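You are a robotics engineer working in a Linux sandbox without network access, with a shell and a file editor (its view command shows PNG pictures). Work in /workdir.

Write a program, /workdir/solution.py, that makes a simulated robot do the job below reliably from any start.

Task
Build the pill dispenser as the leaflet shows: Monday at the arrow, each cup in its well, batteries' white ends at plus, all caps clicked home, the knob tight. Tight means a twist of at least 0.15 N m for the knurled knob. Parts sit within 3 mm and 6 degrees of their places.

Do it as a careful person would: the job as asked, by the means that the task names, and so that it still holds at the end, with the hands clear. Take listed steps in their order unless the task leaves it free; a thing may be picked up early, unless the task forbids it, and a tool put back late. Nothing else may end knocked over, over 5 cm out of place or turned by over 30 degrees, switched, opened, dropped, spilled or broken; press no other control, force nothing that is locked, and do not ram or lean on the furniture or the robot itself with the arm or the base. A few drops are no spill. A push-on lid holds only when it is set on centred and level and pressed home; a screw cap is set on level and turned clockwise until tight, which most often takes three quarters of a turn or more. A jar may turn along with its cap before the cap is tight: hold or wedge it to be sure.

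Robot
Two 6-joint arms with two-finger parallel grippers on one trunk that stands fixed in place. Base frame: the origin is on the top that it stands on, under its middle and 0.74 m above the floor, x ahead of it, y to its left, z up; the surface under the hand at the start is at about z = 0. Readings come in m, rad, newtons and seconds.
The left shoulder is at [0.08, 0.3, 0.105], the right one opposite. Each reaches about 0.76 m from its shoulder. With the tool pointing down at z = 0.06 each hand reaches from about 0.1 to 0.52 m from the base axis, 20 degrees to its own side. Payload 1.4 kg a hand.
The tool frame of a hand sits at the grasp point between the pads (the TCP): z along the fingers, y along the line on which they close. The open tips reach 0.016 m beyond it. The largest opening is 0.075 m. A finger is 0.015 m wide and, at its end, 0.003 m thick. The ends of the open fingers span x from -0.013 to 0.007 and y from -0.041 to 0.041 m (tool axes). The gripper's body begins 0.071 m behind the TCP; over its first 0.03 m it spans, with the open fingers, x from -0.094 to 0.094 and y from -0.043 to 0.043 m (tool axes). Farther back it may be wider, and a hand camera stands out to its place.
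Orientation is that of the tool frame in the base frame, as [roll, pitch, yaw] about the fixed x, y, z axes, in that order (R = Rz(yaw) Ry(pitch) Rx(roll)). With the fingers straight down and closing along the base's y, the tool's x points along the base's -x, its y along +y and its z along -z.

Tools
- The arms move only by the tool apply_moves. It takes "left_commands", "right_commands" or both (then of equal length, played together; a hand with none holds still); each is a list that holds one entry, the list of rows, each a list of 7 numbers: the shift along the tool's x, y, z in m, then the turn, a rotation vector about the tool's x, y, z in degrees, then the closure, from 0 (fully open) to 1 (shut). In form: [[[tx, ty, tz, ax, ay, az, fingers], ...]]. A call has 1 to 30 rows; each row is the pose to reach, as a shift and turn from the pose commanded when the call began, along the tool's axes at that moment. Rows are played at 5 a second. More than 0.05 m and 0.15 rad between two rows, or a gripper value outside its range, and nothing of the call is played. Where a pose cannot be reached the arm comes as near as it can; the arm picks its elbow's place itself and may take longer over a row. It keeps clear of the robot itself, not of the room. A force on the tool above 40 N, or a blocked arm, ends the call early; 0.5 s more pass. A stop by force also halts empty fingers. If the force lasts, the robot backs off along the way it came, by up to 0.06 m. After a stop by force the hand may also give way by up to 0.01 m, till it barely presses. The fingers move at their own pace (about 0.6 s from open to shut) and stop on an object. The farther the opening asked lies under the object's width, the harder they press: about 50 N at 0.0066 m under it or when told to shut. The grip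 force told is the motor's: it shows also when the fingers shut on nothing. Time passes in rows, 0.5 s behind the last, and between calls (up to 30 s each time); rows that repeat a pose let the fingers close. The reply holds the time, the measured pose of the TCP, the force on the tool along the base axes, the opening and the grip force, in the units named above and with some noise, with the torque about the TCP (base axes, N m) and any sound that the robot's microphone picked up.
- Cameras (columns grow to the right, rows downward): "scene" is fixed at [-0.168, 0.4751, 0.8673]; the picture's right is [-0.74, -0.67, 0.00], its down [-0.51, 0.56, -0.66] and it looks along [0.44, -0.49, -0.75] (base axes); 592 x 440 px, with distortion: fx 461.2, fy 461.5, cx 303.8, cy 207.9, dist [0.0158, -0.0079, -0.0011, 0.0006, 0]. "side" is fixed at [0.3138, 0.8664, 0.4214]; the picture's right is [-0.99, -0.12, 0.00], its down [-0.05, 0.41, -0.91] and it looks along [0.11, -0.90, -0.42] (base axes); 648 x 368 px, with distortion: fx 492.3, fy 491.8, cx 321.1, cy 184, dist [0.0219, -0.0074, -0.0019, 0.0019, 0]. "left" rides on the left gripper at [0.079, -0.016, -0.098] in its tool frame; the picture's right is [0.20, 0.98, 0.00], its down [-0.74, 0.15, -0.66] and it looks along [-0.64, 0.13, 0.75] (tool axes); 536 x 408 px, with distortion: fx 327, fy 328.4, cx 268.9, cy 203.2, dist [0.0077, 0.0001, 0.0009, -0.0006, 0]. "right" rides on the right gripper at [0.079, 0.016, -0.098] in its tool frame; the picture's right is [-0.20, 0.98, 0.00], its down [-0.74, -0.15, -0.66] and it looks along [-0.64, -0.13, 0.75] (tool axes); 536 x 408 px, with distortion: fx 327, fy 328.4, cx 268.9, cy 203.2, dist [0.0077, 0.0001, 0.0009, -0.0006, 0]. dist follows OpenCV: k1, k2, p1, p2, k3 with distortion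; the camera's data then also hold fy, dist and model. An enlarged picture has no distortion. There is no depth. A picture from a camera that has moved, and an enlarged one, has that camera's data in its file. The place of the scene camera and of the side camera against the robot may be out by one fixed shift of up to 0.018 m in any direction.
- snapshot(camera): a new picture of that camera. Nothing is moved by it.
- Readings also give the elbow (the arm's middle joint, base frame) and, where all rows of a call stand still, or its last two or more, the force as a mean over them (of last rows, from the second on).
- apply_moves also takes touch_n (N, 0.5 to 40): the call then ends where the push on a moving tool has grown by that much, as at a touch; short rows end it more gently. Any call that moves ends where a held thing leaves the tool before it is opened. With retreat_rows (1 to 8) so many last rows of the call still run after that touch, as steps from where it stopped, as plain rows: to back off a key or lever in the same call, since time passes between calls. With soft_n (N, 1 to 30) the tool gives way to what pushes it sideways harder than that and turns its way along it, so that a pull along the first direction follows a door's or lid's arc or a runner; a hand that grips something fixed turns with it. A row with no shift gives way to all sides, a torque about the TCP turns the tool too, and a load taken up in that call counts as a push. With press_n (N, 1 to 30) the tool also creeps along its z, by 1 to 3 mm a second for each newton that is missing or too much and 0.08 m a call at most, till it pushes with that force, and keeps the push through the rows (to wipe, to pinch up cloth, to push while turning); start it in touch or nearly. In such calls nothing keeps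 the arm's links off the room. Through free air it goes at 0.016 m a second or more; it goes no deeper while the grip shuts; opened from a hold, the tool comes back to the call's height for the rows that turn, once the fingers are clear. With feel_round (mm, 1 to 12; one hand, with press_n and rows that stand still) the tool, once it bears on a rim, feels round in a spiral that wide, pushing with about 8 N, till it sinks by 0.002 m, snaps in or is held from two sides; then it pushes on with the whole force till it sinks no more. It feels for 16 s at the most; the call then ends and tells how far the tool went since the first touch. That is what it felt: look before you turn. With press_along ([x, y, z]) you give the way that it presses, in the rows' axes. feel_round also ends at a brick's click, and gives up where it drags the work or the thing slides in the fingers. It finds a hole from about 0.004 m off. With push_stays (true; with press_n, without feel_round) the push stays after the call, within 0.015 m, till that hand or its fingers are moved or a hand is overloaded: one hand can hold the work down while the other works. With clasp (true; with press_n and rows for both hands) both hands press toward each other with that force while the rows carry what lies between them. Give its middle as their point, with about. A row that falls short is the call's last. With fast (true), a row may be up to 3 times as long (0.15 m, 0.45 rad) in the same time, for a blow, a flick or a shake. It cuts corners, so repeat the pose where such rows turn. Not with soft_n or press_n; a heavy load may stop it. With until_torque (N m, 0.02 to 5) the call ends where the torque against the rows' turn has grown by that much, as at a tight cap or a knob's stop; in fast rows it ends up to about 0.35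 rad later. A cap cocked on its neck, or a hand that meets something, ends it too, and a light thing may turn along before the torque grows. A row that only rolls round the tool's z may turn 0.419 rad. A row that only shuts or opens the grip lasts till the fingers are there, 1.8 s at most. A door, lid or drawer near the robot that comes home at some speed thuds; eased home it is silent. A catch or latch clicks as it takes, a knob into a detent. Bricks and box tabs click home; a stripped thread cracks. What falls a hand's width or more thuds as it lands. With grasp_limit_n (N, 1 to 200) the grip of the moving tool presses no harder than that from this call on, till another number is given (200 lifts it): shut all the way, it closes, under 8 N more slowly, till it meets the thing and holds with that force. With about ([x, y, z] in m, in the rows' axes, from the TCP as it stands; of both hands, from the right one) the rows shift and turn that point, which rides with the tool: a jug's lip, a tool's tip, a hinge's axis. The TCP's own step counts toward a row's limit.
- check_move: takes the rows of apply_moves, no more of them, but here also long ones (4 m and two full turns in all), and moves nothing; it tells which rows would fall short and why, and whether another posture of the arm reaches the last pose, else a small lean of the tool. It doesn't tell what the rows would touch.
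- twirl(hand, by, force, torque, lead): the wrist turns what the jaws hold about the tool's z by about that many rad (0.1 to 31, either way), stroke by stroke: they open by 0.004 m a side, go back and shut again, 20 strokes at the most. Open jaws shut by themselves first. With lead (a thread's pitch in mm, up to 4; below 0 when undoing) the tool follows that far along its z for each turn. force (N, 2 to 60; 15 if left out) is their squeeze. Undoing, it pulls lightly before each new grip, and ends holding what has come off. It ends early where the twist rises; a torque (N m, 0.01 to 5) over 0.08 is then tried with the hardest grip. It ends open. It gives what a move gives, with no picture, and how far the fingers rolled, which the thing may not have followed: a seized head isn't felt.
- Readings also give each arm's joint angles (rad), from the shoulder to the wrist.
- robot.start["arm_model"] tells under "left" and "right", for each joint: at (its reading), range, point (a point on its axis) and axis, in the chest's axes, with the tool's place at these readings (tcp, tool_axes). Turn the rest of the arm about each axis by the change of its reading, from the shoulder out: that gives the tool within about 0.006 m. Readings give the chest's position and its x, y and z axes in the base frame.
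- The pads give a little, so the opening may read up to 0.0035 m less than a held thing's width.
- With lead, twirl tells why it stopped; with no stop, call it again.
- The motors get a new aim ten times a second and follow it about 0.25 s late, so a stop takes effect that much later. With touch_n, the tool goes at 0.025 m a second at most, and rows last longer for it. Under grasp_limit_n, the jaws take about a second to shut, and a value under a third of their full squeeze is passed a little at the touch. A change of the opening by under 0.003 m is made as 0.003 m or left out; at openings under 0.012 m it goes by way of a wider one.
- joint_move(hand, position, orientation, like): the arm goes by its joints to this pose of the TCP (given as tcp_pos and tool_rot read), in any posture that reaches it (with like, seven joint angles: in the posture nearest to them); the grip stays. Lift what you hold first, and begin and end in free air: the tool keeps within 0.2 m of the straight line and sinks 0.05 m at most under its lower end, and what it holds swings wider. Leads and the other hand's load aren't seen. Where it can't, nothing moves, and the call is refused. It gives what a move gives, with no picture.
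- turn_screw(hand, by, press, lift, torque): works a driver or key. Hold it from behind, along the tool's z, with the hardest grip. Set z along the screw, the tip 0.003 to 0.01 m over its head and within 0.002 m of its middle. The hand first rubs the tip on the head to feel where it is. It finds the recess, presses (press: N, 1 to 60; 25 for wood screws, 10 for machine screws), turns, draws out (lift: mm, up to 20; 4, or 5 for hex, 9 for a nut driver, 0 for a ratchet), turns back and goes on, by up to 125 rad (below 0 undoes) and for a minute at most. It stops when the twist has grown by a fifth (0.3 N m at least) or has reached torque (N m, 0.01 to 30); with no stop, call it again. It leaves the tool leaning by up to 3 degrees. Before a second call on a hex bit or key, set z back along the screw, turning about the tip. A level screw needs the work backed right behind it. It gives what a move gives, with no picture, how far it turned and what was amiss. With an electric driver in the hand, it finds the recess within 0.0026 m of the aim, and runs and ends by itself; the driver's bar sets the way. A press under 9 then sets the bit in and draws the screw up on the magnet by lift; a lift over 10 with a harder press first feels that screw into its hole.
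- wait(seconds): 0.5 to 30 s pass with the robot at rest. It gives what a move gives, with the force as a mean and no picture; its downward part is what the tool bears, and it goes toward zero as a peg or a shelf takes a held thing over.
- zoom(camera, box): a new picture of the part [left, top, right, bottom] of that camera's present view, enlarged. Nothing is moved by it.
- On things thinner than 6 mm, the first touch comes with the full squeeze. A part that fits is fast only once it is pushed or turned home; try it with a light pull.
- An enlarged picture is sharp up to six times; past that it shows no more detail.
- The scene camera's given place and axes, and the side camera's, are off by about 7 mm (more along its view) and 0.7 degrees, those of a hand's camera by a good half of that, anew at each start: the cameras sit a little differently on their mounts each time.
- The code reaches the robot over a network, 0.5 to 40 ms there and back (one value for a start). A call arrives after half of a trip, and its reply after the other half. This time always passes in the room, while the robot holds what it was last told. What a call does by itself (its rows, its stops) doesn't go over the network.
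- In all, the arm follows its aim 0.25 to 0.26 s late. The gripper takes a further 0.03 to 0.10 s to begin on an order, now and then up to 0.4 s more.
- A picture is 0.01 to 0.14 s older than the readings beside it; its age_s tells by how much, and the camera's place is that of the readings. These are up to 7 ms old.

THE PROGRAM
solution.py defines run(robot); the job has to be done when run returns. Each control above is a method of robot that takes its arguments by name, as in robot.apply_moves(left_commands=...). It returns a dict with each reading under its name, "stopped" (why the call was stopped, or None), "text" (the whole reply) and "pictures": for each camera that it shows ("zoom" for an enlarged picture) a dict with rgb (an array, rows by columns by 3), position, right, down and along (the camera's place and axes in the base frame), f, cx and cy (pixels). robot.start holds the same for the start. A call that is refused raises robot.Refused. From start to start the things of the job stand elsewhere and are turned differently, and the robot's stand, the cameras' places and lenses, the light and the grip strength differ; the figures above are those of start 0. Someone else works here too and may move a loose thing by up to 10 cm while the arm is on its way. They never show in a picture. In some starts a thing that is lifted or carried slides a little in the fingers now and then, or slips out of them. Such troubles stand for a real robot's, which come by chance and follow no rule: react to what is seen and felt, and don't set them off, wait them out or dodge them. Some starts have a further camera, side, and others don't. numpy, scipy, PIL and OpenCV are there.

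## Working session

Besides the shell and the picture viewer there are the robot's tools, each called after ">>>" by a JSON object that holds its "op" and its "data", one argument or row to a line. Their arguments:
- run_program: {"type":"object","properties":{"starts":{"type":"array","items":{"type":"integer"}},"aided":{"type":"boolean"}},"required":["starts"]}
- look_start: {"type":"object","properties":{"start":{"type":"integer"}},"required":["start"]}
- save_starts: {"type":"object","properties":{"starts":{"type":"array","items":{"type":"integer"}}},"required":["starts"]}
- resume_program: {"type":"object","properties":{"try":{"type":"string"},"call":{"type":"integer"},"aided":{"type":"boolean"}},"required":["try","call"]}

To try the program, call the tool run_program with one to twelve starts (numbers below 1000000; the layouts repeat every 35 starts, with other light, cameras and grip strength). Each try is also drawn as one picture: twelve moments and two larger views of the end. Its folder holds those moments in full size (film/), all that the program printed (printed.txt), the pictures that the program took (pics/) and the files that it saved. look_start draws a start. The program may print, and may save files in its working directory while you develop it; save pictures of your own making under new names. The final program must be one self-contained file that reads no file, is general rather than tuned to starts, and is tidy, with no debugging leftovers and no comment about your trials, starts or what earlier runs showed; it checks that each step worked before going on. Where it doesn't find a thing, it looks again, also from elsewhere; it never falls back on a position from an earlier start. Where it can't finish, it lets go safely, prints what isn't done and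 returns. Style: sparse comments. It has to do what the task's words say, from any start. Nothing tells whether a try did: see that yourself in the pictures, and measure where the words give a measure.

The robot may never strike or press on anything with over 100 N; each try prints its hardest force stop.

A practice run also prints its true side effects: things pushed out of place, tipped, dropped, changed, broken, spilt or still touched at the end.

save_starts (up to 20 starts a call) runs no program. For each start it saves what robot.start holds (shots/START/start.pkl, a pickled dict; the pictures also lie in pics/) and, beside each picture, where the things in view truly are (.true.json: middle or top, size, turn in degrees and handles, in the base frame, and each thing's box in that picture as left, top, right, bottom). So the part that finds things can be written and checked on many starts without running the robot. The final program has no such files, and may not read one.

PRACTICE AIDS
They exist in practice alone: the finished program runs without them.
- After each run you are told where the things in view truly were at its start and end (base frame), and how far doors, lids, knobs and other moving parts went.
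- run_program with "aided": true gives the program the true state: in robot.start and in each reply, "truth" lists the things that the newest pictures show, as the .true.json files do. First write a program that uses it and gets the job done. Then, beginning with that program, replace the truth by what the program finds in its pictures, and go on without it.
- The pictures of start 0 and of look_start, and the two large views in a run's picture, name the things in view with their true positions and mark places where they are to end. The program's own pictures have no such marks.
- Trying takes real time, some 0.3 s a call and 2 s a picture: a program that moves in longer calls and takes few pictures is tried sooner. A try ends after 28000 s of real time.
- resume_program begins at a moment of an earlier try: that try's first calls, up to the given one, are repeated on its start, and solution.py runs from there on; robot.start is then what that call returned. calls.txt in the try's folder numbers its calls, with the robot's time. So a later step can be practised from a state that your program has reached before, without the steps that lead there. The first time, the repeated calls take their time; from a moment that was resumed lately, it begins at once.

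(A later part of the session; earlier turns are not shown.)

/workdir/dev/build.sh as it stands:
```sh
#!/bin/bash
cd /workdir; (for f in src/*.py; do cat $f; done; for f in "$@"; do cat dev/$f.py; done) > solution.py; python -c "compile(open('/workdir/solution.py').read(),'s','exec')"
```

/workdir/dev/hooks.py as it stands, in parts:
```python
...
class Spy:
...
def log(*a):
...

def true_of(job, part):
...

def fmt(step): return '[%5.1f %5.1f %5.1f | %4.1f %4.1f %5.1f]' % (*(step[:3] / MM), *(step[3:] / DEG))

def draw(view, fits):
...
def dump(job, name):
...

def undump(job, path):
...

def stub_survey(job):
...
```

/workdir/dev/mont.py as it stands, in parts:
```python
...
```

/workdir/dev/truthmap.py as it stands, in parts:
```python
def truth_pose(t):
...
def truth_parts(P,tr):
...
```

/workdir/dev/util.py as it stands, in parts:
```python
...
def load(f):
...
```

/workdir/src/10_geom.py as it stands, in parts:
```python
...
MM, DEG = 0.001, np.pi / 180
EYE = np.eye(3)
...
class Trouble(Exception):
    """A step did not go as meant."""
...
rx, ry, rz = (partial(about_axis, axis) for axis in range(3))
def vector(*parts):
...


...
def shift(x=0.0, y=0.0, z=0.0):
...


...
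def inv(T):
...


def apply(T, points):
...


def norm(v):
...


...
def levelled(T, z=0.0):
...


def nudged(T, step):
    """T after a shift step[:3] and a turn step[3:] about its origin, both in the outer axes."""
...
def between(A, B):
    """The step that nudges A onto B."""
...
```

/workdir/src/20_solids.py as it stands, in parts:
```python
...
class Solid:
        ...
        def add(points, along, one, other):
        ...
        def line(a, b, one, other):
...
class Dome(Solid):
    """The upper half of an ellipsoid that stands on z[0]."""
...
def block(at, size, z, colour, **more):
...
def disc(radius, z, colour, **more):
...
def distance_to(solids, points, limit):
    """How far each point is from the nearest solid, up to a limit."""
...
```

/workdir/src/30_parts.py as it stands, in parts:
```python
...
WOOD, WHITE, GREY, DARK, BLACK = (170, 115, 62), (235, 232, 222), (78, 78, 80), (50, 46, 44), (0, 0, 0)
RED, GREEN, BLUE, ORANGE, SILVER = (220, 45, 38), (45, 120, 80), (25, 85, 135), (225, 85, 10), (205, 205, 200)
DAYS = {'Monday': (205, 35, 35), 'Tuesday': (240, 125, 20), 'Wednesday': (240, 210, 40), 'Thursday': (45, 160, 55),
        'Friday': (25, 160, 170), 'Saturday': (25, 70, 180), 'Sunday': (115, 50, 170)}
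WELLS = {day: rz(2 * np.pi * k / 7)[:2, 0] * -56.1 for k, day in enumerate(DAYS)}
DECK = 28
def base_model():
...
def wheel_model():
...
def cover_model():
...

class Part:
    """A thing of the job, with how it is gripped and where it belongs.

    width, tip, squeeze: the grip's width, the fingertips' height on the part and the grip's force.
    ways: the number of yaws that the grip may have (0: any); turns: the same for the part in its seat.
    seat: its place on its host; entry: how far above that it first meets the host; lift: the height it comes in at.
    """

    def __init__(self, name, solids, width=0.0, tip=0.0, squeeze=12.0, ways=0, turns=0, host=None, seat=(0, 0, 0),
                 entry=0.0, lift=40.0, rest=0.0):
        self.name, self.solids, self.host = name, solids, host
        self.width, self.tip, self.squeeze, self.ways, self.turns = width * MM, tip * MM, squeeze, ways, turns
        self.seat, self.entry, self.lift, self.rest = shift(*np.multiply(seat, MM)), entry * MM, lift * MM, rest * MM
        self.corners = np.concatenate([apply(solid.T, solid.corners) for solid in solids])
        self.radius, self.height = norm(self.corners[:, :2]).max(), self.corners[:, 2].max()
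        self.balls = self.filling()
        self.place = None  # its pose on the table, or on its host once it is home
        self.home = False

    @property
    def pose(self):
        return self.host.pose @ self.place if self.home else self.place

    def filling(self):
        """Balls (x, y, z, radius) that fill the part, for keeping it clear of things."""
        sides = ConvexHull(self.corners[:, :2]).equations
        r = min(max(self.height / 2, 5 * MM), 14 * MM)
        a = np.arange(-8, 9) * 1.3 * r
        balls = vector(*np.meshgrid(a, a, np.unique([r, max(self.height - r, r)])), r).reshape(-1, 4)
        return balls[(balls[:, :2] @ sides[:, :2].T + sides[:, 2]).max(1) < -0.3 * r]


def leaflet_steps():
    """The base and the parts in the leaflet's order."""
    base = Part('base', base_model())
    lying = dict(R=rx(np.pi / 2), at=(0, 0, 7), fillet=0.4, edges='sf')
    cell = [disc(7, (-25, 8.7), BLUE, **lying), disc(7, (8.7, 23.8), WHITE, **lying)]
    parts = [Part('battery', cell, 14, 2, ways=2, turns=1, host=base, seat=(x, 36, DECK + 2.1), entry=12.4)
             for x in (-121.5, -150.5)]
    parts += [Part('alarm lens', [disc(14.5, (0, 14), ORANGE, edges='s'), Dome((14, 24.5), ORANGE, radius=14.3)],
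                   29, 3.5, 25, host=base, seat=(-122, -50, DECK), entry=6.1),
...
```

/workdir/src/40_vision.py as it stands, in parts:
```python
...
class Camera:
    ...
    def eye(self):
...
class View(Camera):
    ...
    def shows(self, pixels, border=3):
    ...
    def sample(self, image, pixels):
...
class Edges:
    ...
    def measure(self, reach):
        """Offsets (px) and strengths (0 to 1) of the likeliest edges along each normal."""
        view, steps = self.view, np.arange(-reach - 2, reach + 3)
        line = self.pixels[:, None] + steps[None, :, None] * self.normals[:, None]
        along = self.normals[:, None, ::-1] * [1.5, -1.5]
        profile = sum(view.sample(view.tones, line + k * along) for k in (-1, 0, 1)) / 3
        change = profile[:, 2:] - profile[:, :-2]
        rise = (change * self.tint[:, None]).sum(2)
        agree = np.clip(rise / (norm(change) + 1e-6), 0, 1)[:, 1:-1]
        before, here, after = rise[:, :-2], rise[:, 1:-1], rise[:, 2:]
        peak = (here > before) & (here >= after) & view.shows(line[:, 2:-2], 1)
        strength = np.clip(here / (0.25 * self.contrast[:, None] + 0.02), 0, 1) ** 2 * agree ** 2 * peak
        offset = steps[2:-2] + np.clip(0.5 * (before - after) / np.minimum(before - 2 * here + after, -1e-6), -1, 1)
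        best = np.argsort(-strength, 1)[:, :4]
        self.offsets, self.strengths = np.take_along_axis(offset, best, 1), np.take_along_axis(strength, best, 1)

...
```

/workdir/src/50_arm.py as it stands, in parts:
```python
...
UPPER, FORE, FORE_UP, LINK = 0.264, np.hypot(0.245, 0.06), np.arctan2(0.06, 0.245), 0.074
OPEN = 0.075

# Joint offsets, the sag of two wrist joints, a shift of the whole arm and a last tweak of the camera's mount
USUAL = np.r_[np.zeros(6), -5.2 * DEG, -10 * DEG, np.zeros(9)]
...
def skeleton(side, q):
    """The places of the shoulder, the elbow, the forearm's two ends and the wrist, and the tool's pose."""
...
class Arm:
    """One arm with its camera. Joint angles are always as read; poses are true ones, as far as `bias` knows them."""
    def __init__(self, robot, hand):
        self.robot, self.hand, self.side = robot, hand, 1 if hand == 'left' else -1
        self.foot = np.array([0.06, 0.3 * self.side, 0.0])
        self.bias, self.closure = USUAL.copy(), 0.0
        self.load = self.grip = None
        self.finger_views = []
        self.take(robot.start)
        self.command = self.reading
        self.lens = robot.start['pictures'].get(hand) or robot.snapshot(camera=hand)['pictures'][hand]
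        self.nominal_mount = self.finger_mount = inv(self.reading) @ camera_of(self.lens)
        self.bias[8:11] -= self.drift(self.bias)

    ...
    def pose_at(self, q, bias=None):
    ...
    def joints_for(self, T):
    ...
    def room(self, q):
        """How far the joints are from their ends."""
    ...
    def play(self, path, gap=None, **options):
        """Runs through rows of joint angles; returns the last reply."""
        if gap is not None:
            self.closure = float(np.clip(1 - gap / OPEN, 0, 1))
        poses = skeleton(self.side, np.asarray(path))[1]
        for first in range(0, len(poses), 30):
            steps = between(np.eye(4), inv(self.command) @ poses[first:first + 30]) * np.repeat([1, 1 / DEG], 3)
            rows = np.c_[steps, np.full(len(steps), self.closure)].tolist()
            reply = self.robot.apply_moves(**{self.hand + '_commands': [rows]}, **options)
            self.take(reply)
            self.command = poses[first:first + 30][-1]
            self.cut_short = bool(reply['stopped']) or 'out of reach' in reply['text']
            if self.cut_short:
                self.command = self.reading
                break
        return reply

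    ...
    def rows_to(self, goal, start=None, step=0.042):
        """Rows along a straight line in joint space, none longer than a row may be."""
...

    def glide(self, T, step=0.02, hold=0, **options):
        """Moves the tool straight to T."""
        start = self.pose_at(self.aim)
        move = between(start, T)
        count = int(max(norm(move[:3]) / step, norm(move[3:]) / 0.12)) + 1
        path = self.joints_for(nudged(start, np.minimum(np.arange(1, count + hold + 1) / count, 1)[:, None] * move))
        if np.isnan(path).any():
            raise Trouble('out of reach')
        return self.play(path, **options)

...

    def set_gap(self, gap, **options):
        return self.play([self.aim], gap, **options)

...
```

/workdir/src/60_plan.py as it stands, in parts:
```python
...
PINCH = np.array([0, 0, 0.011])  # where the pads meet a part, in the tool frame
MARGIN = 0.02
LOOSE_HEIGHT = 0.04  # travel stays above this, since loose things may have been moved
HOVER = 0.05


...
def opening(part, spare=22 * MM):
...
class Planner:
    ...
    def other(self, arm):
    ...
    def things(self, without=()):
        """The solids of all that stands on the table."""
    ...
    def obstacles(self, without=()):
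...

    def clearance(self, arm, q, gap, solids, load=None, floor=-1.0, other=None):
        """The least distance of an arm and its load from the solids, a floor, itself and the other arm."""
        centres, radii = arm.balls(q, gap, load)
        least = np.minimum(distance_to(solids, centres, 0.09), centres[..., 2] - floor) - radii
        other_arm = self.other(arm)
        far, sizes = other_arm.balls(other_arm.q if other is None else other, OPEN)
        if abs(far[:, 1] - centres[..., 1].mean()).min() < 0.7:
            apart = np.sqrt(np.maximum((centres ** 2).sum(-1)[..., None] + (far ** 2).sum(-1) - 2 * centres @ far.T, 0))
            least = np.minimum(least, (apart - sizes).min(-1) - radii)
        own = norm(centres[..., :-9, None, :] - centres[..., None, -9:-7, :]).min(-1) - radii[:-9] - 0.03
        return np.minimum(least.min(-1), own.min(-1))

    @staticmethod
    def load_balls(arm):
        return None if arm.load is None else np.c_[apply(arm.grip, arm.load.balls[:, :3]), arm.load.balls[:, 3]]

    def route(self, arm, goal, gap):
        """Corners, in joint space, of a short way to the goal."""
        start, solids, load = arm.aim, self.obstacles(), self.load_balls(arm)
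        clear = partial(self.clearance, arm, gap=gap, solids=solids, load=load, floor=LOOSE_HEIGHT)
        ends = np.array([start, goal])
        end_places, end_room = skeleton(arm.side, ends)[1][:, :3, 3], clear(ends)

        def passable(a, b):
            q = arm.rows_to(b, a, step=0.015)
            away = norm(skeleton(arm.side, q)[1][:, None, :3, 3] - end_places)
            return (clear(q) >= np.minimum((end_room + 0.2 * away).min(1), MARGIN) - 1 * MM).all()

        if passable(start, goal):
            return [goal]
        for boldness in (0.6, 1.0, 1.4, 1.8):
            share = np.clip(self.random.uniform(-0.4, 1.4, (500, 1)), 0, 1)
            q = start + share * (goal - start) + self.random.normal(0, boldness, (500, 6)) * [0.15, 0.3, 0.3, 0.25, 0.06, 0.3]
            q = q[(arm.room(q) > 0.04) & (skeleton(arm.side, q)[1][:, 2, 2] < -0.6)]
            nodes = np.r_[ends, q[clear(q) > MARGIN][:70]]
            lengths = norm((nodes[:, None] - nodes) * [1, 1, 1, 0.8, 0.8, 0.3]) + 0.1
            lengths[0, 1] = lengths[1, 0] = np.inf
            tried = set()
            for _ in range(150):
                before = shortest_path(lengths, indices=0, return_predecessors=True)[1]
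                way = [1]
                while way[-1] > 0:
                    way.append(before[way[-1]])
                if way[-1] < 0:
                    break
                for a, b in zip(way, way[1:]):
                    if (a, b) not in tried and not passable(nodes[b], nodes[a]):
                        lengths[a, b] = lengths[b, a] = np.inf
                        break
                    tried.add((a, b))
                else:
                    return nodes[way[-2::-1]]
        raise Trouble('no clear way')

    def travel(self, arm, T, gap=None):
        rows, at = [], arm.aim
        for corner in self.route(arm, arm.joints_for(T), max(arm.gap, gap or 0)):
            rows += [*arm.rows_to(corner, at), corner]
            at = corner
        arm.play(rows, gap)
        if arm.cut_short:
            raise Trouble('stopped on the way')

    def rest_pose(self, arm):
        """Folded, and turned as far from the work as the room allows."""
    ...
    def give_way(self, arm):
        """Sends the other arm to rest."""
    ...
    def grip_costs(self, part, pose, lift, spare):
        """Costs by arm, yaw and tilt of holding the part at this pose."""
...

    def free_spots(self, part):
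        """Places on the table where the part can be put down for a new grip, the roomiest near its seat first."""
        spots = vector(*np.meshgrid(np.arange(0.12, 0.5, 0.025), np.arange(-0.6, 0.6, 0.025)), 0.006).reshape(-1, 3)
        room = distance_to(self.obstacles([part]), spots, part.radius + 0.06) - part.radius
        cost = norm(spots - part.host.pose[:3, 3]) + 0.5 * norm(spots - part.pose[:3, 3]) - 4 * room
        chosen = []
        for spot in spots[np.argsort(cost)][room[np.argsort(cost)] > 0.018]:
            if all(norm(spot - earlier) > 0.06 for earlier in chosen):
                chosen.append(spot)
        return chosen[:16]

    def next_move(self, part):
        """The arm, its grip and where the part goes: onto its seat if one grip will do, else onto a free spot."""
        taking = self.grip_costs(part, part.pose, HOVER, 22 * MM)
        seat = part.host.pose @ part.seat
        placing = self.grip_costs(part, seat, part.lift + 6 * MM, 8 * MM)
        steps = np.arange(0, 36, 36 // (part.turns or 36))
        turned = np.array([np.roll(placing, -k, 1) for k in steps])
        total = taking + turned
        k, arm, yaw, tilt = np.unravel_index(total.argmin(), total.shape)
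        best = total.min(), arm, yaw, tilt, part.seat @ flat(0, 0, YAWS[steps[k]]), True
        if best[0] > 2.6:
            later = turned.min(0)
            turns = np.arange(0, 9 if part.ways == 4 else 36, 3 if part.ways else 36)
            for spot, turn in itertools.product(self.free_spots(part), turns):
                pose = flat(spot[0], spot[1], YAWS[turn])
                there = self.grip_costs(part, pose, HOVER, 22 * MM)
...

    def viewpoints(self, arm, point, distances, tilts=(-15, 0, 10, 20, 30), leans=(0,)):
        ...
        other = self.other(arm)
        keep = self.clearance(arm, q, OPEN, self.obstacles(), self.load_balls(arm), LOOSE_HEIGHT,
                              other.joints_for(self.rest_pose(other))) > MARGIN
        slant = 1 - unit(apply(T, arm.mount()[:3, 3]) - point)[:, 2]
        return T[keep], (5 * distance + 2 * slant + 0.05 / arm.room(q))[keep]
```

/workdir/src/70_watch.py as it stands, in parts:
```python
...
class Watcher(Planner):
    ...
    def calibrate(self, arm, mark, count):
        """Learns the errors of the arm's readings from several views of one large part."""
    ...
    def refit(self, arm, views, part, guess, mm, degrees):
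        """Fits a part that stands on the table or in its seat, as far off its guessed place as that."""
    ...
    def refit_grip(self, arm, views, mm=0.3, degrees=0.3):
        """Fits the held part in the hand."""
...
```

```bash
cd /workdir/runs/011_start12; python ../../dev/mont.py ../../v/a.png 4 480 $(ls fit_*battery.jpg) $(ls fit_*hatch.jpg) $(ls fit_*Wednesdaycup.jpg)
```

```text
(no output)
```

View /workdir/v/a.png

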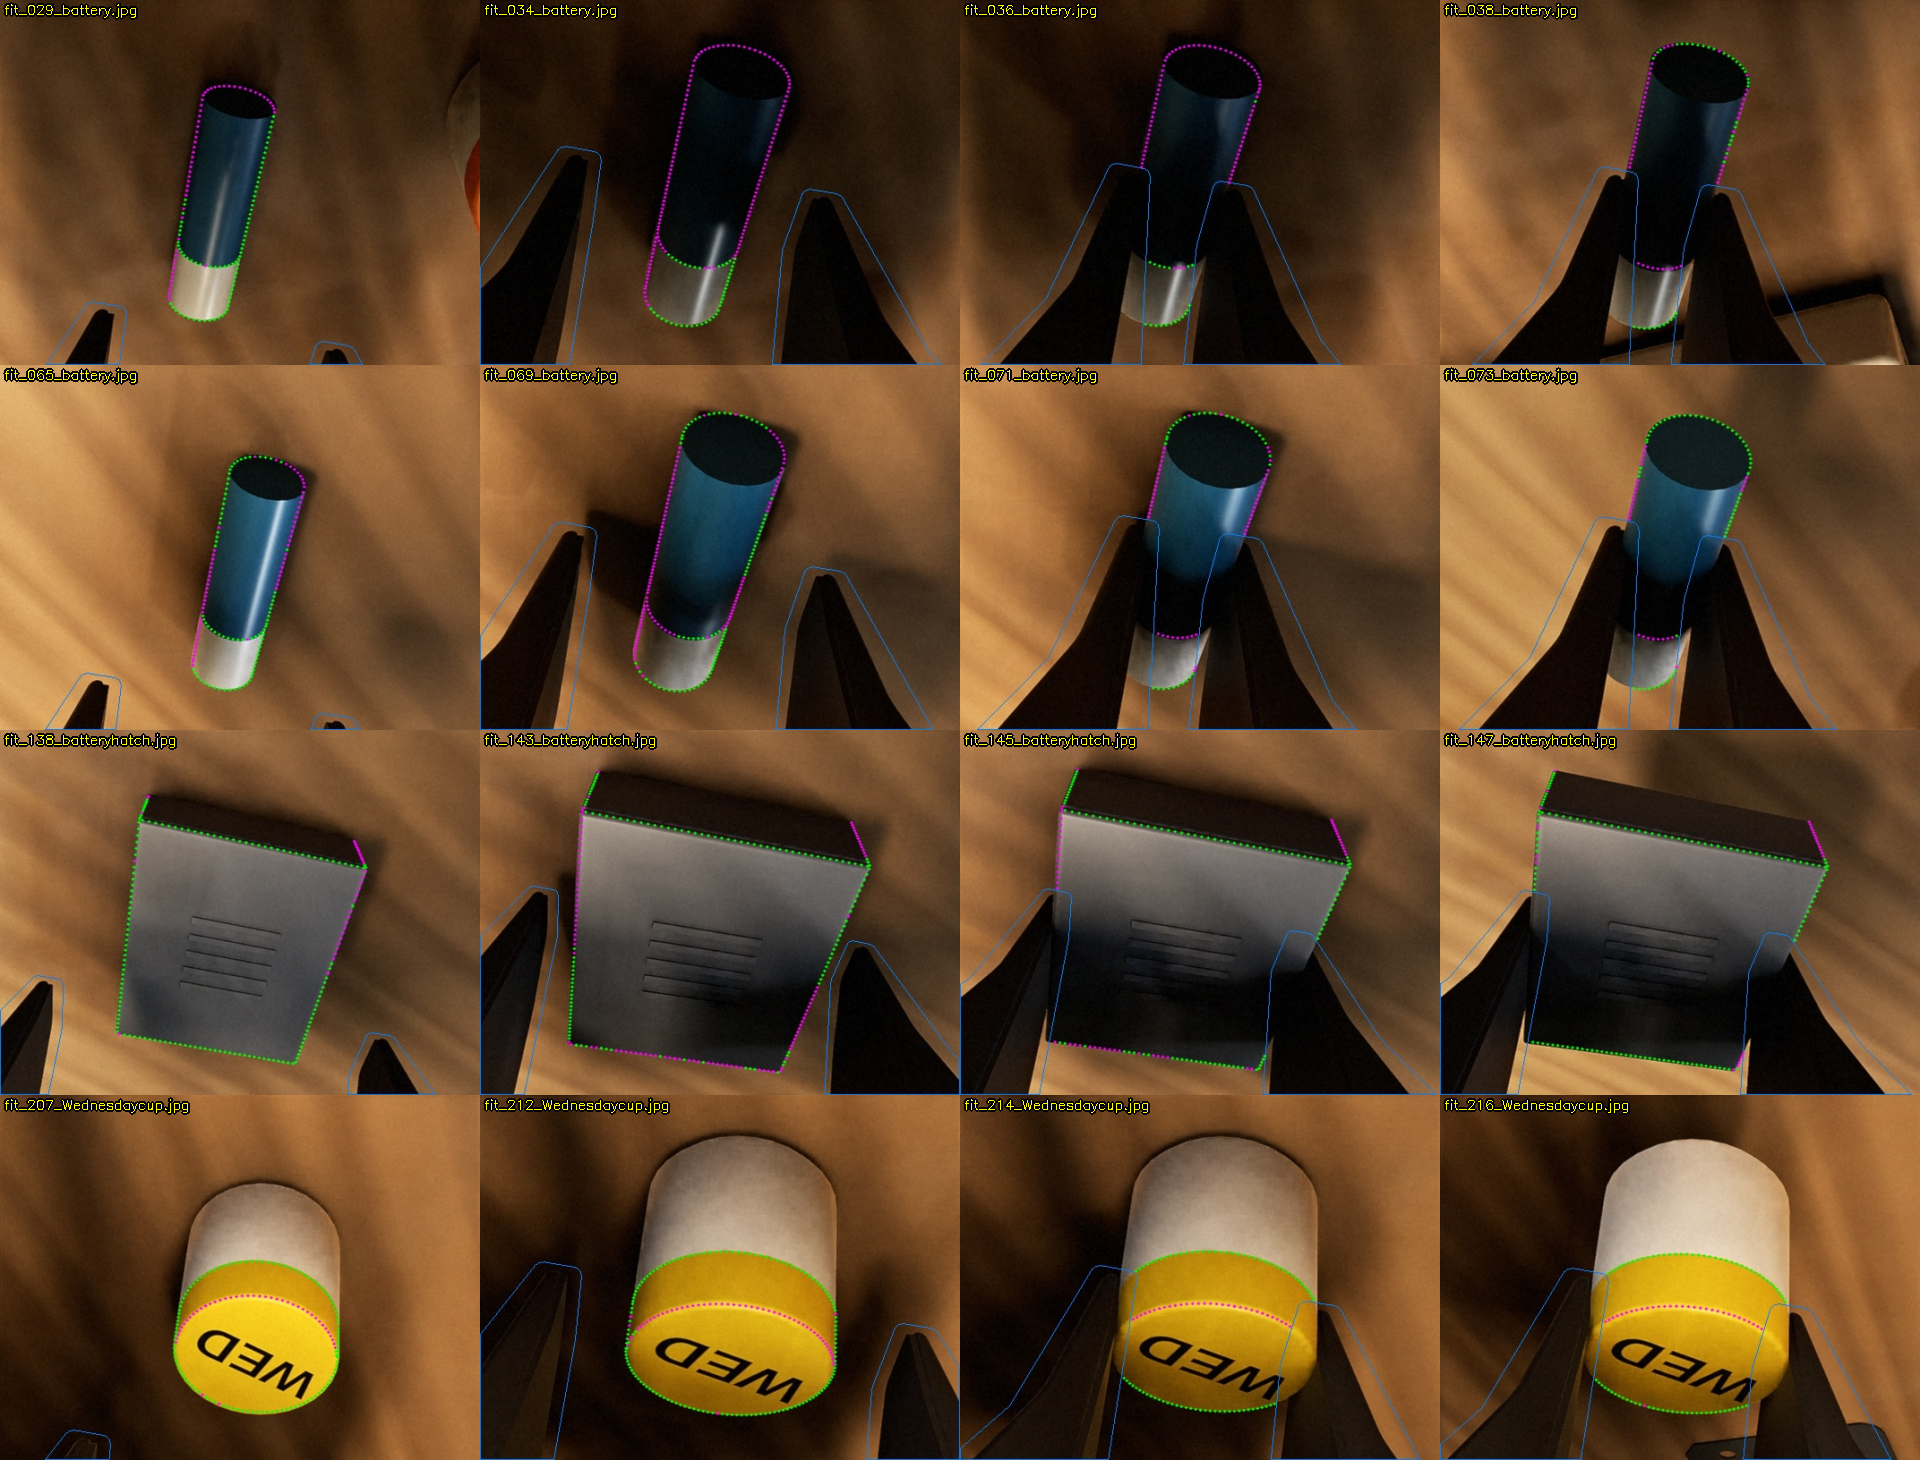

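```bash
cd /workdir; python - <<'E'
f='/workdir/src/50_arm.py'; s=open(f).read()
a=s.index("    def glide("); b=s.index("    def set_gap(")
s=s[:a]+'''    def follow(self, poses, free=False, force=0.0, **options):
        """Runs through true poses, each joint's aim led by as much as its friction makes it trail."""
        path = self.joints_for(np.asarray(poses))
        if not (self.room(path) > -0.02).all():
            raise Trouble('out of reach')
        way = np.clip(np.diff(path, axis=0, prepend=[self.q]) / 0.001, -1, 1)
        which = (way > 0).astype(int), np.arange(6)
        aims = path + way * self.lag[which] + self.give(path, force)
        self.play(np.concatenate([self.rows_to(aim, before) for aim, before in zip(aims, [self.aim, *aims])]), **options)
        if free and not self.cut_short:
            last = which[0][-1], which[1]
            self.lag[last] = np.clip(self.lag[last] + 0.5 * way[-1] * (path[-1] - self.q), -0.003, 0.018)

    def glide(self, T, step=0.015, **options):
        """Moves the tool straight to T; returns by how much the pads are short of it."""
        move = between(self.pose, T)
        count = int(max(norm(move[:3]) / step, norm(move[3:]) / 0.1)) + 1
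        self.follow(nudged(self.pose, np.arange(1, count + 1)[:, None] / count * move), **options)
        return apply(T, PINCH) - apply(self.pose, PINCH)

    def give(self, q, force):
        """How far the soft joints must be aimed past q for the pads to push straight down with that force."""
        height = lambda q: apply(skeleton(self.side, q)[1], PINCH)[..., 2]
        return -force * (height(q[..., None, :] + 1e-4 * np.eye(6)) - height(q)[..., None]) / 1e-4 / STIFFNESS

    def push(self, force):
        """Presses straight down from where the tool is, and eases off again."""
        start, give = self.q, self.give(self.q, force)
        give += np.clip(give / 0.01, -1, 1) * self.lag.mean(0)
        self.play(start + give * np.minimum(np.linspace(0.2, 1.3, 7), 1)[:, None])
        self.play(np.linspace(self.aim, self.q, 4)[1:])

'''+s[b:]
s=s.replace("OPEN = 0.075\n","OPEN = 0.075\nSTIFFNESS = np.array([80, 80, 80, 10, 10, 10])  # of the joints, in N m per rad\n")
s=s.replace("        self.finger_views = []\n","        self.finger_views, self.clicks = [], 0\n        self.lag = np.array([[3, 9, 7, 5, 3, 4], [2, 7, 7, 6, 2, 2]]) * 0.001\n")
s=s.replace("            self.cut_short = bool(","            self.clicks += any(sound in reply['text'].partition('heard')[2] for sound in ('snap', 'click'))\n            self.cut_short = bool(")
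open(f,'w').write(s)

f='/workdir/src/40_vision.py'; s=open(f).read()
old=s[s.index("        profile = sum(view.sample"):s.index("        best = np.argsort(-strength")]
new='''        profile = sum(view.sample(view.tones, line + k * along) for k in (-1.5, -0.5, 0.5, 1.5)) / 4
        change = profile[:, 2:] - profile[:, :-2]
        size = norm(change)
        agree = np.clip((change * self.tint[:, None]).sum(2) / (size + 1e-6), 0, 1)[:, 1:-1]
        before, here, after = size[:, :-2], size[:, 1:-1], size[:, 2:]
        peak = (here > before) & (here >= after) & view.shows(line[:, 2:-2], 1)
        light = 1 - 22 * np.exp(-profile[:, 2:-2, 0] / 0.6)
        clear = (here / (0.13 * self.contrast[:, None] * light ** 2 + 0.04)) ** 4
        strength = clear / (1 + clear) * (0.15 + 0.85 * agree ** 1.5) * peak
        offset = steps[2:-2] + np.clip(0.5 * (before - after) / np.minimum(before - 2 * here + after, -1e-6), -1, 1)
'''
s=s.replace(old,new)
open(f,'w').write(s)

f='/workdir/src/30_parts.py'; s=open(f).read()
a=s.index("class Part:"); 
s=s[:a]+'''class Part:
    """A thing of the job, with how it is gripped and where it belongs.

    width, tip, squeeze: the grip's width, the fingertips' height on the part and the grip's force.
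    ways: the number of yaws that the grip may have (0: any); turns: the same for the part in its seat.
    seat: its place on its host; entry: how far above that it first meets the host;
    proud: how far above it the part may come to rest before it is pushed or screwed home.
    """

    def __init__(self, name, solids, width=0.0, tip=0.0, squeeze=25.0, ways=0, turns=0, host=None, seat=(0, 0, 0),
                 entry=0.0, proud=0.0, snaps=False):
        self.name, self.solids, self.host, self.snaps = name, solids, host, snaps
        self.width, self.tip, self.squeeze, self.ways, self.turns = width * MM, tip * MM, squeeze, ways, turns
        self.seat, self.entry, self.proud = shift(*np.multiply(seat, MM)), entry * MM, proud * MM
        self.corners = np.concatenate([apply(solid.T, solid.corners) for solid in solids])
        self.radius, self.height = norm(self.corners[:, :2]).max(), self.corners[:, 2].max()
        self.balls = self.filling()
        self.place = None  # its pose on the table, or on its host once it is home
        self.home = False

    @property
    def pose(self):
        return self.host.pose @ self.place if self.home else self.place

    def filling(self):
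        """Balls (x, y, z, radius) that fill the part, for keeping it clear of things."""
        sides = ConvexHull(self.corners[:, :2]).equations
        r = min(max(self.height / 2, 5 * MM), 14 * MM)
        a = np.arange(-8, 9) * 1.3 * r
        balls = vector(*np.meshgrid(a, a, np.unique([r, max(self.height - r, r)])), r).reshape(-1, 4)
        return balls[(balls[:, :2] @ sides[:, :2].T + sides[:, 2]).max(1) < -0.3 * r]

    def hull(self, T, margin):
        return apply(T, np.concatenate([self.corners + step for step in np.r_[EYE, -EYE] * margin]))


def leaflet_steps():
    """The base and the parts in the leaflet's order."""
    base = Part('base', base_model(), turns=1)
    lying = dict(R=rx(np.pi / 2), at=(0, 0, 7), fillet=0.4, edges='sf')
    cell = [disc(7, (-25, 8.7), BLUE, **lying), disc(7, (8.7, 23.8), WHITE, **lying)]
    lens = [disc(14.5, (0, 14), ORANGE, edges='sf'), Dome((14, 24.5), ORANGE, radius=14.3)]
    hatch = [block((0, 0), (56.4, 64), (0, 20.5), (140, 140, 138), fillet=0.3, edges='sfc')]
    parts = [Part('battery', cell, 14, 2, 30, ways=2, turns=1, host=base, seat=(x, 36, DECK + 2.1), entry=12.4, proud=5,
                  snaps=True) for x in (-121.5, -150.5)]
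    wheel = Part('cup wheel', wheel_model(), 30.4, 12, 30, turns=1, host=base, seat=(0, 0, DECK + 1.4), entry=17.8)
    parts += [Part('alarm lens', lens, 29, 3.5, host=base, seat=(-122, -50, DECK), entry=7, proud=1, snaps=True),
              Part('battery hatch', hatch, 56.4, 6, ways=2, turns=2, host=base, seat=(-136, 36, DECK), entry=16, proud=3,
                   snaps=True), wheel]
    for day in ('Wednesday', 'Tuesday', 'Monday', 'Sunday', 'Saturday', 'Friday', 'Thursday'):
        cup = [disc(15, (23, 32), DAYS[day], fillet=0.7, edges='sf'), disc(15, (0, 23), (215, 200, 185), edges='sf')]
        parts.append(Part(day + ' cup', cup, 30, 16, 14, host=wheel, seat=(*WELLS[day], 4.2), entry=9))
    cover = Part('cover', cover_model(), 29.4, 46.5, 35, turns=1, host=base, seat=(0, 0, DECK), entry=29.5)
    lid = [block((0, 0), (42, 42), (6, 8.8), GREEN, fillet=0.4, edges='sc'), block((0, 0), (36, 36), (0, 6), GREEN, edges=''),
           block((0, 0), (13.4, 13.4), (8.8, 23), GREEN, fillet=1, edges='s')]
    parts += [cover,
              Part('washer', [disc(13, (0, 2), SILVER, bore=5, edges='sf')], 26, -2, 14, host=base, seat=(0, 0, DECK + 58),
                   entry=13.5, proud=2),
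              Part('knob', [disc(17, (0, 19.5), GREEN, fillet=0.3, edges='sfc')], 34, 5, host=base,
                   seat=(0, 0, DECK + 60), entry=11.5, proud=11.5),
              Part('window lid', lid, 13.4, 11, 30, ways=4, turns=4, host=cover, seat=(-55.8, 0, 42.3), entry=6, proud=3,
                   snaps=True)]
    return base, parts
'''
open(f,'w').write(s)

f='/workdir/src/60_plan.py'; s=open(f).read()
s=s.replace('''LOOSE_HEIGHT = 0.04  # travel stays above this, since loose things may have been moved
HOVER = 0.05
''','''HOVER = 0.045
SPINDLE = 0.1
''')
s=s.replace('''    def clearance(self, arm, q, gap, solids, load=None, floor=-1.0, other=None):
        """The least distance of an arm and its load from the solids, a floor, itself and the other arm."""
        centres, radii = arm.balls(q, gap, load)
        least = np.minimum(distance_to(solids, centres, 0.09), centres[..., 2] - floor) - radii
''','''    def headroom(self, arm, q):
        """How far the hand and its load are above the heights at which moved things might stand."""
        centres, radii = arm.balls(q, OPEN, self.load_balls(arm))
        spindle = np.inf if self.base.place is None else norm((centres - self.base.pose[:3, 3])[..., :2]) - radii
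        return (centres[..., 2] - radii - np.clip(SPINDLE + 0.11 - spindle, 0.06, SPINDLE + 0.005)).min(-1)

    def clearance(self, arm, q, gap, solids, load=None, other=None):
        """The least distance of an arm and its load from the solids, itself and the other arm."""
        centres, radii = arm.balls(q, gap, load)
        least = distance_to(solids, centres, 0.09) - radii
''')
a=s.index("    def route("); b=s.index("    def travel(")
s=s[:a]+'''    def route(self, arm, goal, gap):
        """Corners, in joint space, of a short way to the goal."""
        ends = np.array([arm.aim, goal])
        clear = partial(self.clearance, arm, gap=gap, solids=self.obstacles(), load=self.load_balls(arm))
        end_poses, end_room, end_height = arm.pose_at(ends), clear(ends), self.headroom(arm, ends)

        def passable(a, b):
            q = arm.rows_to(b, a, step=0.015)
            away = arm.pose_at(q)[:, None, :3, 3] - end_poses[:, :3, 3]
            high = self.headroom(arm, q) >= np.minimum((end_height + 0.7 * norm(away[..., :2])).min(1) - 0.012, 0)
            return high.all() and (clear(q) >= np.minimum((end_room + 0.2 * norm(away)).min(1), MARGIN) - 3 * MM).all()

        if passable(*ends):
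            return [goal]
        lifts = np.array([[0, 0, 0, 0, 0, 0], [0, 0, -0.1, 0, 0, 0], [0, 0, -0.2, 0, 0, 0], [0, -0.1, -0.1, 0, 0, 0]])
        raised = arm.joints_for(shift(z=np.array([0, 0.02, 0.04, 0.07])[:, None]) @ end_poses)
        raised = (raised[..., None, :] + lifts).reshape(-1, 6)[2 * len(lifts):]
        for boldness in (0.3, 0.6, 1.0, 1.4, 1.8):
            share = np.clip(self.random.uniform(-0.4, 1.4, (500, 1)), 0, 1)
            q = ends[0] + share * (goal - ends[0]) + self.random.normal(0, boldness, (500, 6)) * [0.15, 0.3, 0.3, 0.25, 0.06, 0.3]
            q = np.r_[raised, q]
            q = q[(arm.room(q) > 0.04) & (skeleton(arm.side, q)[1][:, 2, 2] < -0.5)]
            nodes = np.r_[ends, q[(clear(q) > 0.75 * MARGIN) & (self.headroom(arm, q) > 0)][:70]]
            lengths = norm((nodes[:, None] - nodes) * [1, 1, 1, 0.8, 0.8, 0.3]) + 0.1
            lengths[0, 1] = lengths[1, 0] = np.inf
            tried = set()
            for _ in range(150):
                before = shortest_path(lengths, indices=0, return_predecessors=True)[1]
                way = [1]
                while way[-1] > 0:
                    way.append(before[way[-1]])
                if way[-1] < 0:
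                    break
                for a, b in zip(way, way[1:]):
                    if (a, b) not in tried and not passable(nodes[b], nodes[a]):
                        lengths[a, b] = lengths[b, a] = np.inf
                        break
                    tried.add((a, b))
                else:
                    return nodes[way[-2::-1]]
        raise Trouble('no clear way')

    def above(self, arm, T, least, gap):
        """The lowest pose over T, at least that far up, that has headroom; else the highest that the arm reaches."""
        poses = shift(z=least + np.arange(12) * 0.008) @ T
        q = arm.joints_for(poses)
        fine = arm.room(q) > 0.05
        fine[fine] = self.clearance(arm, q[fine], gap, self.obstacles(), self.load_balls(arm)) > 0.004 if fine.any() else False
        if not fine.any():
            return poses[0]
        return poses[fine][np.minimum(self.headroom(arm, q[fine]), 0.004).argmax()]

'''+s[b:]
s=s.replace("placing = self.grip_costs(part, seat, part.lift + 6 * MM, 8 * MM)\n","""placing = self.grip_costs(part, seat, self.lift_over(part), 8 * MM)
        if part.name == 'knob':
            placing = np.max([np.roll(placing, k, 1) for k in range(12)], 0)
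""")
s=s.replace('''    def free_spots(''','''    @staticmethod
    def lift_over(part):
        """How far above its seat a part has to come in."""
        threaded = not part.seat[:2, 3].any()
        return SPINDLE + 0.014 - part.seat[2, 3] if threaded else HOVER

    def free_spots(''')
s=s.replace('''        keep = self.clearance(arm, q, OPEN, self.obstacles(), self.load_balls(arm), LOOSE_HEIGHT,
                              other.joints_for(self.rest_pose(other))) > MARGIN
''','''        keep = self.clearance(arm, q, OPEN, self.obstacles(), self.load_balls(arm),
                              other.joints_for(self.rest_pose(other))) > MARGIN
        keep &= self.headroom(arm, q) > 0
''')
open(f,'w').write(s)
E
cat > src/80_job.py <<'E'


# ---------------------------------------------------------------- the job

class Job(Watcher):

    def lower(self, arm, T, heights, free=False):
        """Steps down through these heights above T; tells whether it got through them untouched."""
        for height in heights:
            short = arm.glide(shift(z=height) @ T, free=free)
            if arm.cut_short or short[2] < (-5 if free else -3.2) * MM:
                return False
        return True

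    def approach(self, arm, T, height):
        """Comes down through free air to that height above T."""
        start = (arm.pose - T)[2, 3] - height
        steps = np.r_[np.arange(start, 0.018, -0.025), 0.009, 0.004, 0] + height
        if not self.lower(arm, T, steps, free=True):
            raise Trouble('something is in the way')

    def rise(self, arm, least):
        arm.glide(self.above(arm, arm.pose, least, arm.gap))

    def take(self, arm, part, G):
        gap = opening(part)
        self.give_way(arm)
        self.travel(arm, self.above(arm, part.pose @ G, HOVER, gap), gap)
        fit = self.refit(arm, [arm.view(part.hull(part.pose, 0.018))], part, part.pose, 6, 5 if part.turns else 0.01)
        if fit.score < 0.3:
            raise Trouble('the ' + part.name + ' is not at its place')
        part.place = levelled(fit.T, part.place[2, 3])
        pose = levelled(fit.T, fit.T[2, 3])
        self.approach(arm, pose @ G, 0)
        arm.set_gap(0, grasp_limit_n=part.squeeze)
        if abs(arm.gap - part.width + 1 * MM) > 2.5 * MM:
            raise Trouble('missed the ' + part.name)
        view = arm.view(part.hull(pose, 0.008))
        sideways = (inv(view.hand) @ pose)[1, 3]
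        pose = shift(*-sideways * view.hand[:3, 1]) @ pose
        fit = self.refit(arm, [view], part, pose, 1.5, 2 if part.turns else 0.01)
        arm.load, arm.grip = part, inv(view.hand) @ fit.T
        self.rise(arm, HOVER)

    def put_down(self, arm, pose):
        part, T = arm.load, pose @ inv(arm.grip)
        self.travel(arm, self.above(arm, T, HOVER, arm.gap))
        self.approach(arm, T, 0.004)
        self.lower(arm, T, np.arange(1, -6, -2) * MM)
        part.place = levelled(arm.pose @ arm.grip)
        self.let_go(arm, 22 * MM)

    def let_go(self, arm, spare):
        arm.play([arm.q])
        arm.set_gap(opening(arm.load, spare))
        arm.load = None
        self.rise(arm, HOVER)

    def sight_seat(self, arm, target, mm):
        """Looks at the held part and its host; returns the seat's pose."""
        part, host = arm.load, arm.load.host
        both = np.r_[part.hull(host.pose @ target, 0.02), part.hull(arm.pose @ arm.grip, 0.005)]
        views = [arm.view()] + ([arm.view(both)] if part.radius < 0.05 else [])
        self.held = self.refit_grip(arm, views[-1:], 0.4, 0.5)
        arm.grip = inv(views[-1].hand) @ self.held.T
        fit = self.refit(arm, views, host, host.pose, mm, 1.5 if host is self.base else 3)
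        if fit.count < 40:
            return host.pose @ target
        if fit.score < 0.4:
            raise Trouble('the ' + host.name + ' is not at its place')
        host.place = levelled(fit.T) if host is self.base else levelled(inv(host.host.pose) @ fit.T, host.place[2, 3])
        return fit.T @ target

    def insert(self, arm, target):
        """Brings the held part down into its seat; returns the seat's pose."""
        part = arm.load
        self.travel(arm, self.above(arm, part.host.pose @ target @ inv(arm.grip), self.lift_over(part), arm.gap))
        seat = self.sight_seat(arm, target, 4)
        for attempt in range(4):
            self.approach(arm, seat @ inv(arm.grip), part.entry + 0.004)
            seat = self.sight_seat(arm, target, 1.5)
            T = seat @ inv(arm.grip)
            for height in np.array([3, 2.5, 2, 1.5]) * MM + part.entry:
                if norm(arm.glide(shift(z=height) @ T, free=True)[:2]) < 0.55 * MM:
                    break
            self.lower(arm, T, np.arange(part.entry - 1 * MM, part.proud - 7 * MM, -2.5 * MM))
            if self.height_over(arm, seat) < part.proud + 2.5 * MM:
                return seat
            arm.glide(shift(z=part.entry + 0.012) @ T)
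        raise Trouble('the ' + part.name + " doesn't go in")

    @staticmethod
    def height_over(arm, seat):
        return (inv(seat) @ arm.pose @ arm.grip)[2, 3]

    def snap(self, arm):
        clicks = arm.clicks
        for force in (12, 18, 25, 32):
            arm.push(force)
            if arm.clicks > clicks:
                return True
        return False

    def fit_in(self, part):
        for _ in range(4):
            arm, G, target, final = self.next_move(part)
            self.take(arm, part, G)
            if final:
                break
            self.put_down(arm, target)
        seat = self.insert(arm, target)
        if part.snaps:
            self.snap(arm)
        if part.name == 'knob':
            self.screw(arm, seat)
        part.place, part.home = target, True
        self.let_go(arm, 8 * MM)
        return arm, seat
E
cat > dev/trace.py <<'E'

T0 = time.time(); FITS = []
def force(job, arm): return np.array(job.robot.last[arm.hand + '_force'])
def wrap_method(cls, name, after=None, before=None):
    f = getattr(cls, name)
    def g(self, *a, **k):
        if before: before(self, *a, **k)
        r = f(self, *a, **k)
        if after: after(self, r, *a, **k)
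        return r
    setattr(cls, name, g)

def snap(job, views, fit, tag):
    for v, k in zip(views, 'abcdefgh'): cv2.imwrite('fit_%03d%s_%s.jpg' % (job.robot.n, k, tag.replace(' ', '')), draw(v, [fit]))

def true_rel(job, part):
    a, b = true_of(job, part), true_of(job, part.host)
    return '' if a is None or b is None else 'TRUE ' + fmt(between(part.seat, inv(b) @ a))

def pack(v): return dict(pic={**v.picture, 'rgb': cv2.imencode('.jpg', v.rgb, [cv2.IMWRITE_JPEG_QUALITY, 96])[1]}, T=v.T, hand=v.hand, hidden=np.packbits(v.hidden))
def record(job, kind, arm, views, part, args, fit):
    with open('fits.pkl', 'ab') as f:
        pickle.dump(dict(kind=kind, n=job.robot.n, views=[pack(v) for v in views], part=([job.base] + job.parts).index(part) if part in [job.base] + job.parts else part.name, args=args, T=fit.T, score=fit.score,
                         places=[(p.place, p.home) for p in [job.base] + job.parts], load=None if arm.load is None else job.parts.index(arm.load), grip=arm.grip), f)

def t_refit(job, fit, arm, views, part, guess, *a):
    log('  %d refit %s %.2f n %d' % (job.robot.n, part.name, fit.score, fit.count), fmt(between(guess, fit.T))); snap(job, views, fit, part.name)
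    record(job, 'refit', arm, views, part, (guess,) + a, fit)
def t_grip(job, fit, arm, views, *a):
    log('  %d grip %.2f n %d' % (job.robot.n, fit.score, fit.count), fmt(between(arm.grip, inv(views[0].hand) @ fit.T)), 'gap %.1f' % (arm.gap / MM)); snap(job, views, fit, 'held')
    record(job, 'grip', arm, views, arm.load, a, fit)
wrap_method(Watcher, 'refit', t_refit); wrap_method(Watcher, 'refit_grip', t_grip)
wrap_method(Planner, 'next_move', lambda job, r, part: log('##', part.name, r[0].hand, 'tilt %.0f' % (np.arcsin(-r[1][2, 0]) / DEG), 'final', r[3], 'call', job.robot.n, 't %.0f real %.0f cpu %.0f' % (job.robot.last['t'], time.time() - T0, time.process_time())))
wrap_method(Job, 'take', lambda job, r, arm, part, G: log('  took: gap %.1f' % (arm.gap / MM), 'grip vs plan', fmt(between(inv(G), arm.grip))))
wrap_method(Job, 'sight_seat', lambda job, r, arm, *a: log('    seen rel', fmt(between(np.eye(4), inv(r) @ arm.pose @ arm.grip)), true_rel(job, arm.load)))
wrap_method(Job, 'lower', lambda job, r, arm, T, h, free=False: log('  %d lower %s' % (job.robot.n, r), 'to %.1f' % (h[-1] / MM), fmt(between(T, arm.pose)), force(job, arm)))
_push = Arm.push
def push(arm, F):
    p = arm.pose; _push(arm, F); log('  push', F, fmt(between(p, arm.pose)))
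Arm.push = push
E
cat > dev/x5.py <<'E'

def run(robot):
    robot = Spy(robot); job = Job(robot)
    if RESUME: undump(job, RESUME); [a.take(robot.start) for a in job.arms]
    else:
        stub_survey(job); true = job.base.pose
        for arm in job.arms: job.calibrate(arm, job.base, 6)
        log('mark error', fmt(between(true, job.base.pose)), job.misfit, len(job.marks))
        dump(job, 'cal')
    for k, part in enumerate(job.parts):
        if part.home or k not in WHICH: continue
        robot.zoom(camera='scene', box=[0, 0, 592, 440] if 0 else [0, 0, *robot.start['pictures']['scene']['rgb'].shape[1::-1]] if not RESUME else [0, 0, 400, 300])
        for p, t in truth_parts(job, robot.truth):
            if not p.home and p.name != 'battery' and (p.place is None or norm((p.place - truth_pose(t))[:2, 3]) > 0.012):
                log('!! moved', p.name); p.place = truth_pose(t)
        arm, seat = job.fit_in(part)
        view = arm.view(part.hull(part.pose, 0.02))
        fit = job.refit(arm, [view], part, seat, 1.5, 2 if part.turns else 0.01)
        log('  done', true_rel(job, part)); dump(job, str(k))
RESUME = None; WHICH = [0, 1, 2, 3, 4, 5, 12, 13]
E
dev/build.sh hooks trace x5
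```

```text
(no output)
```

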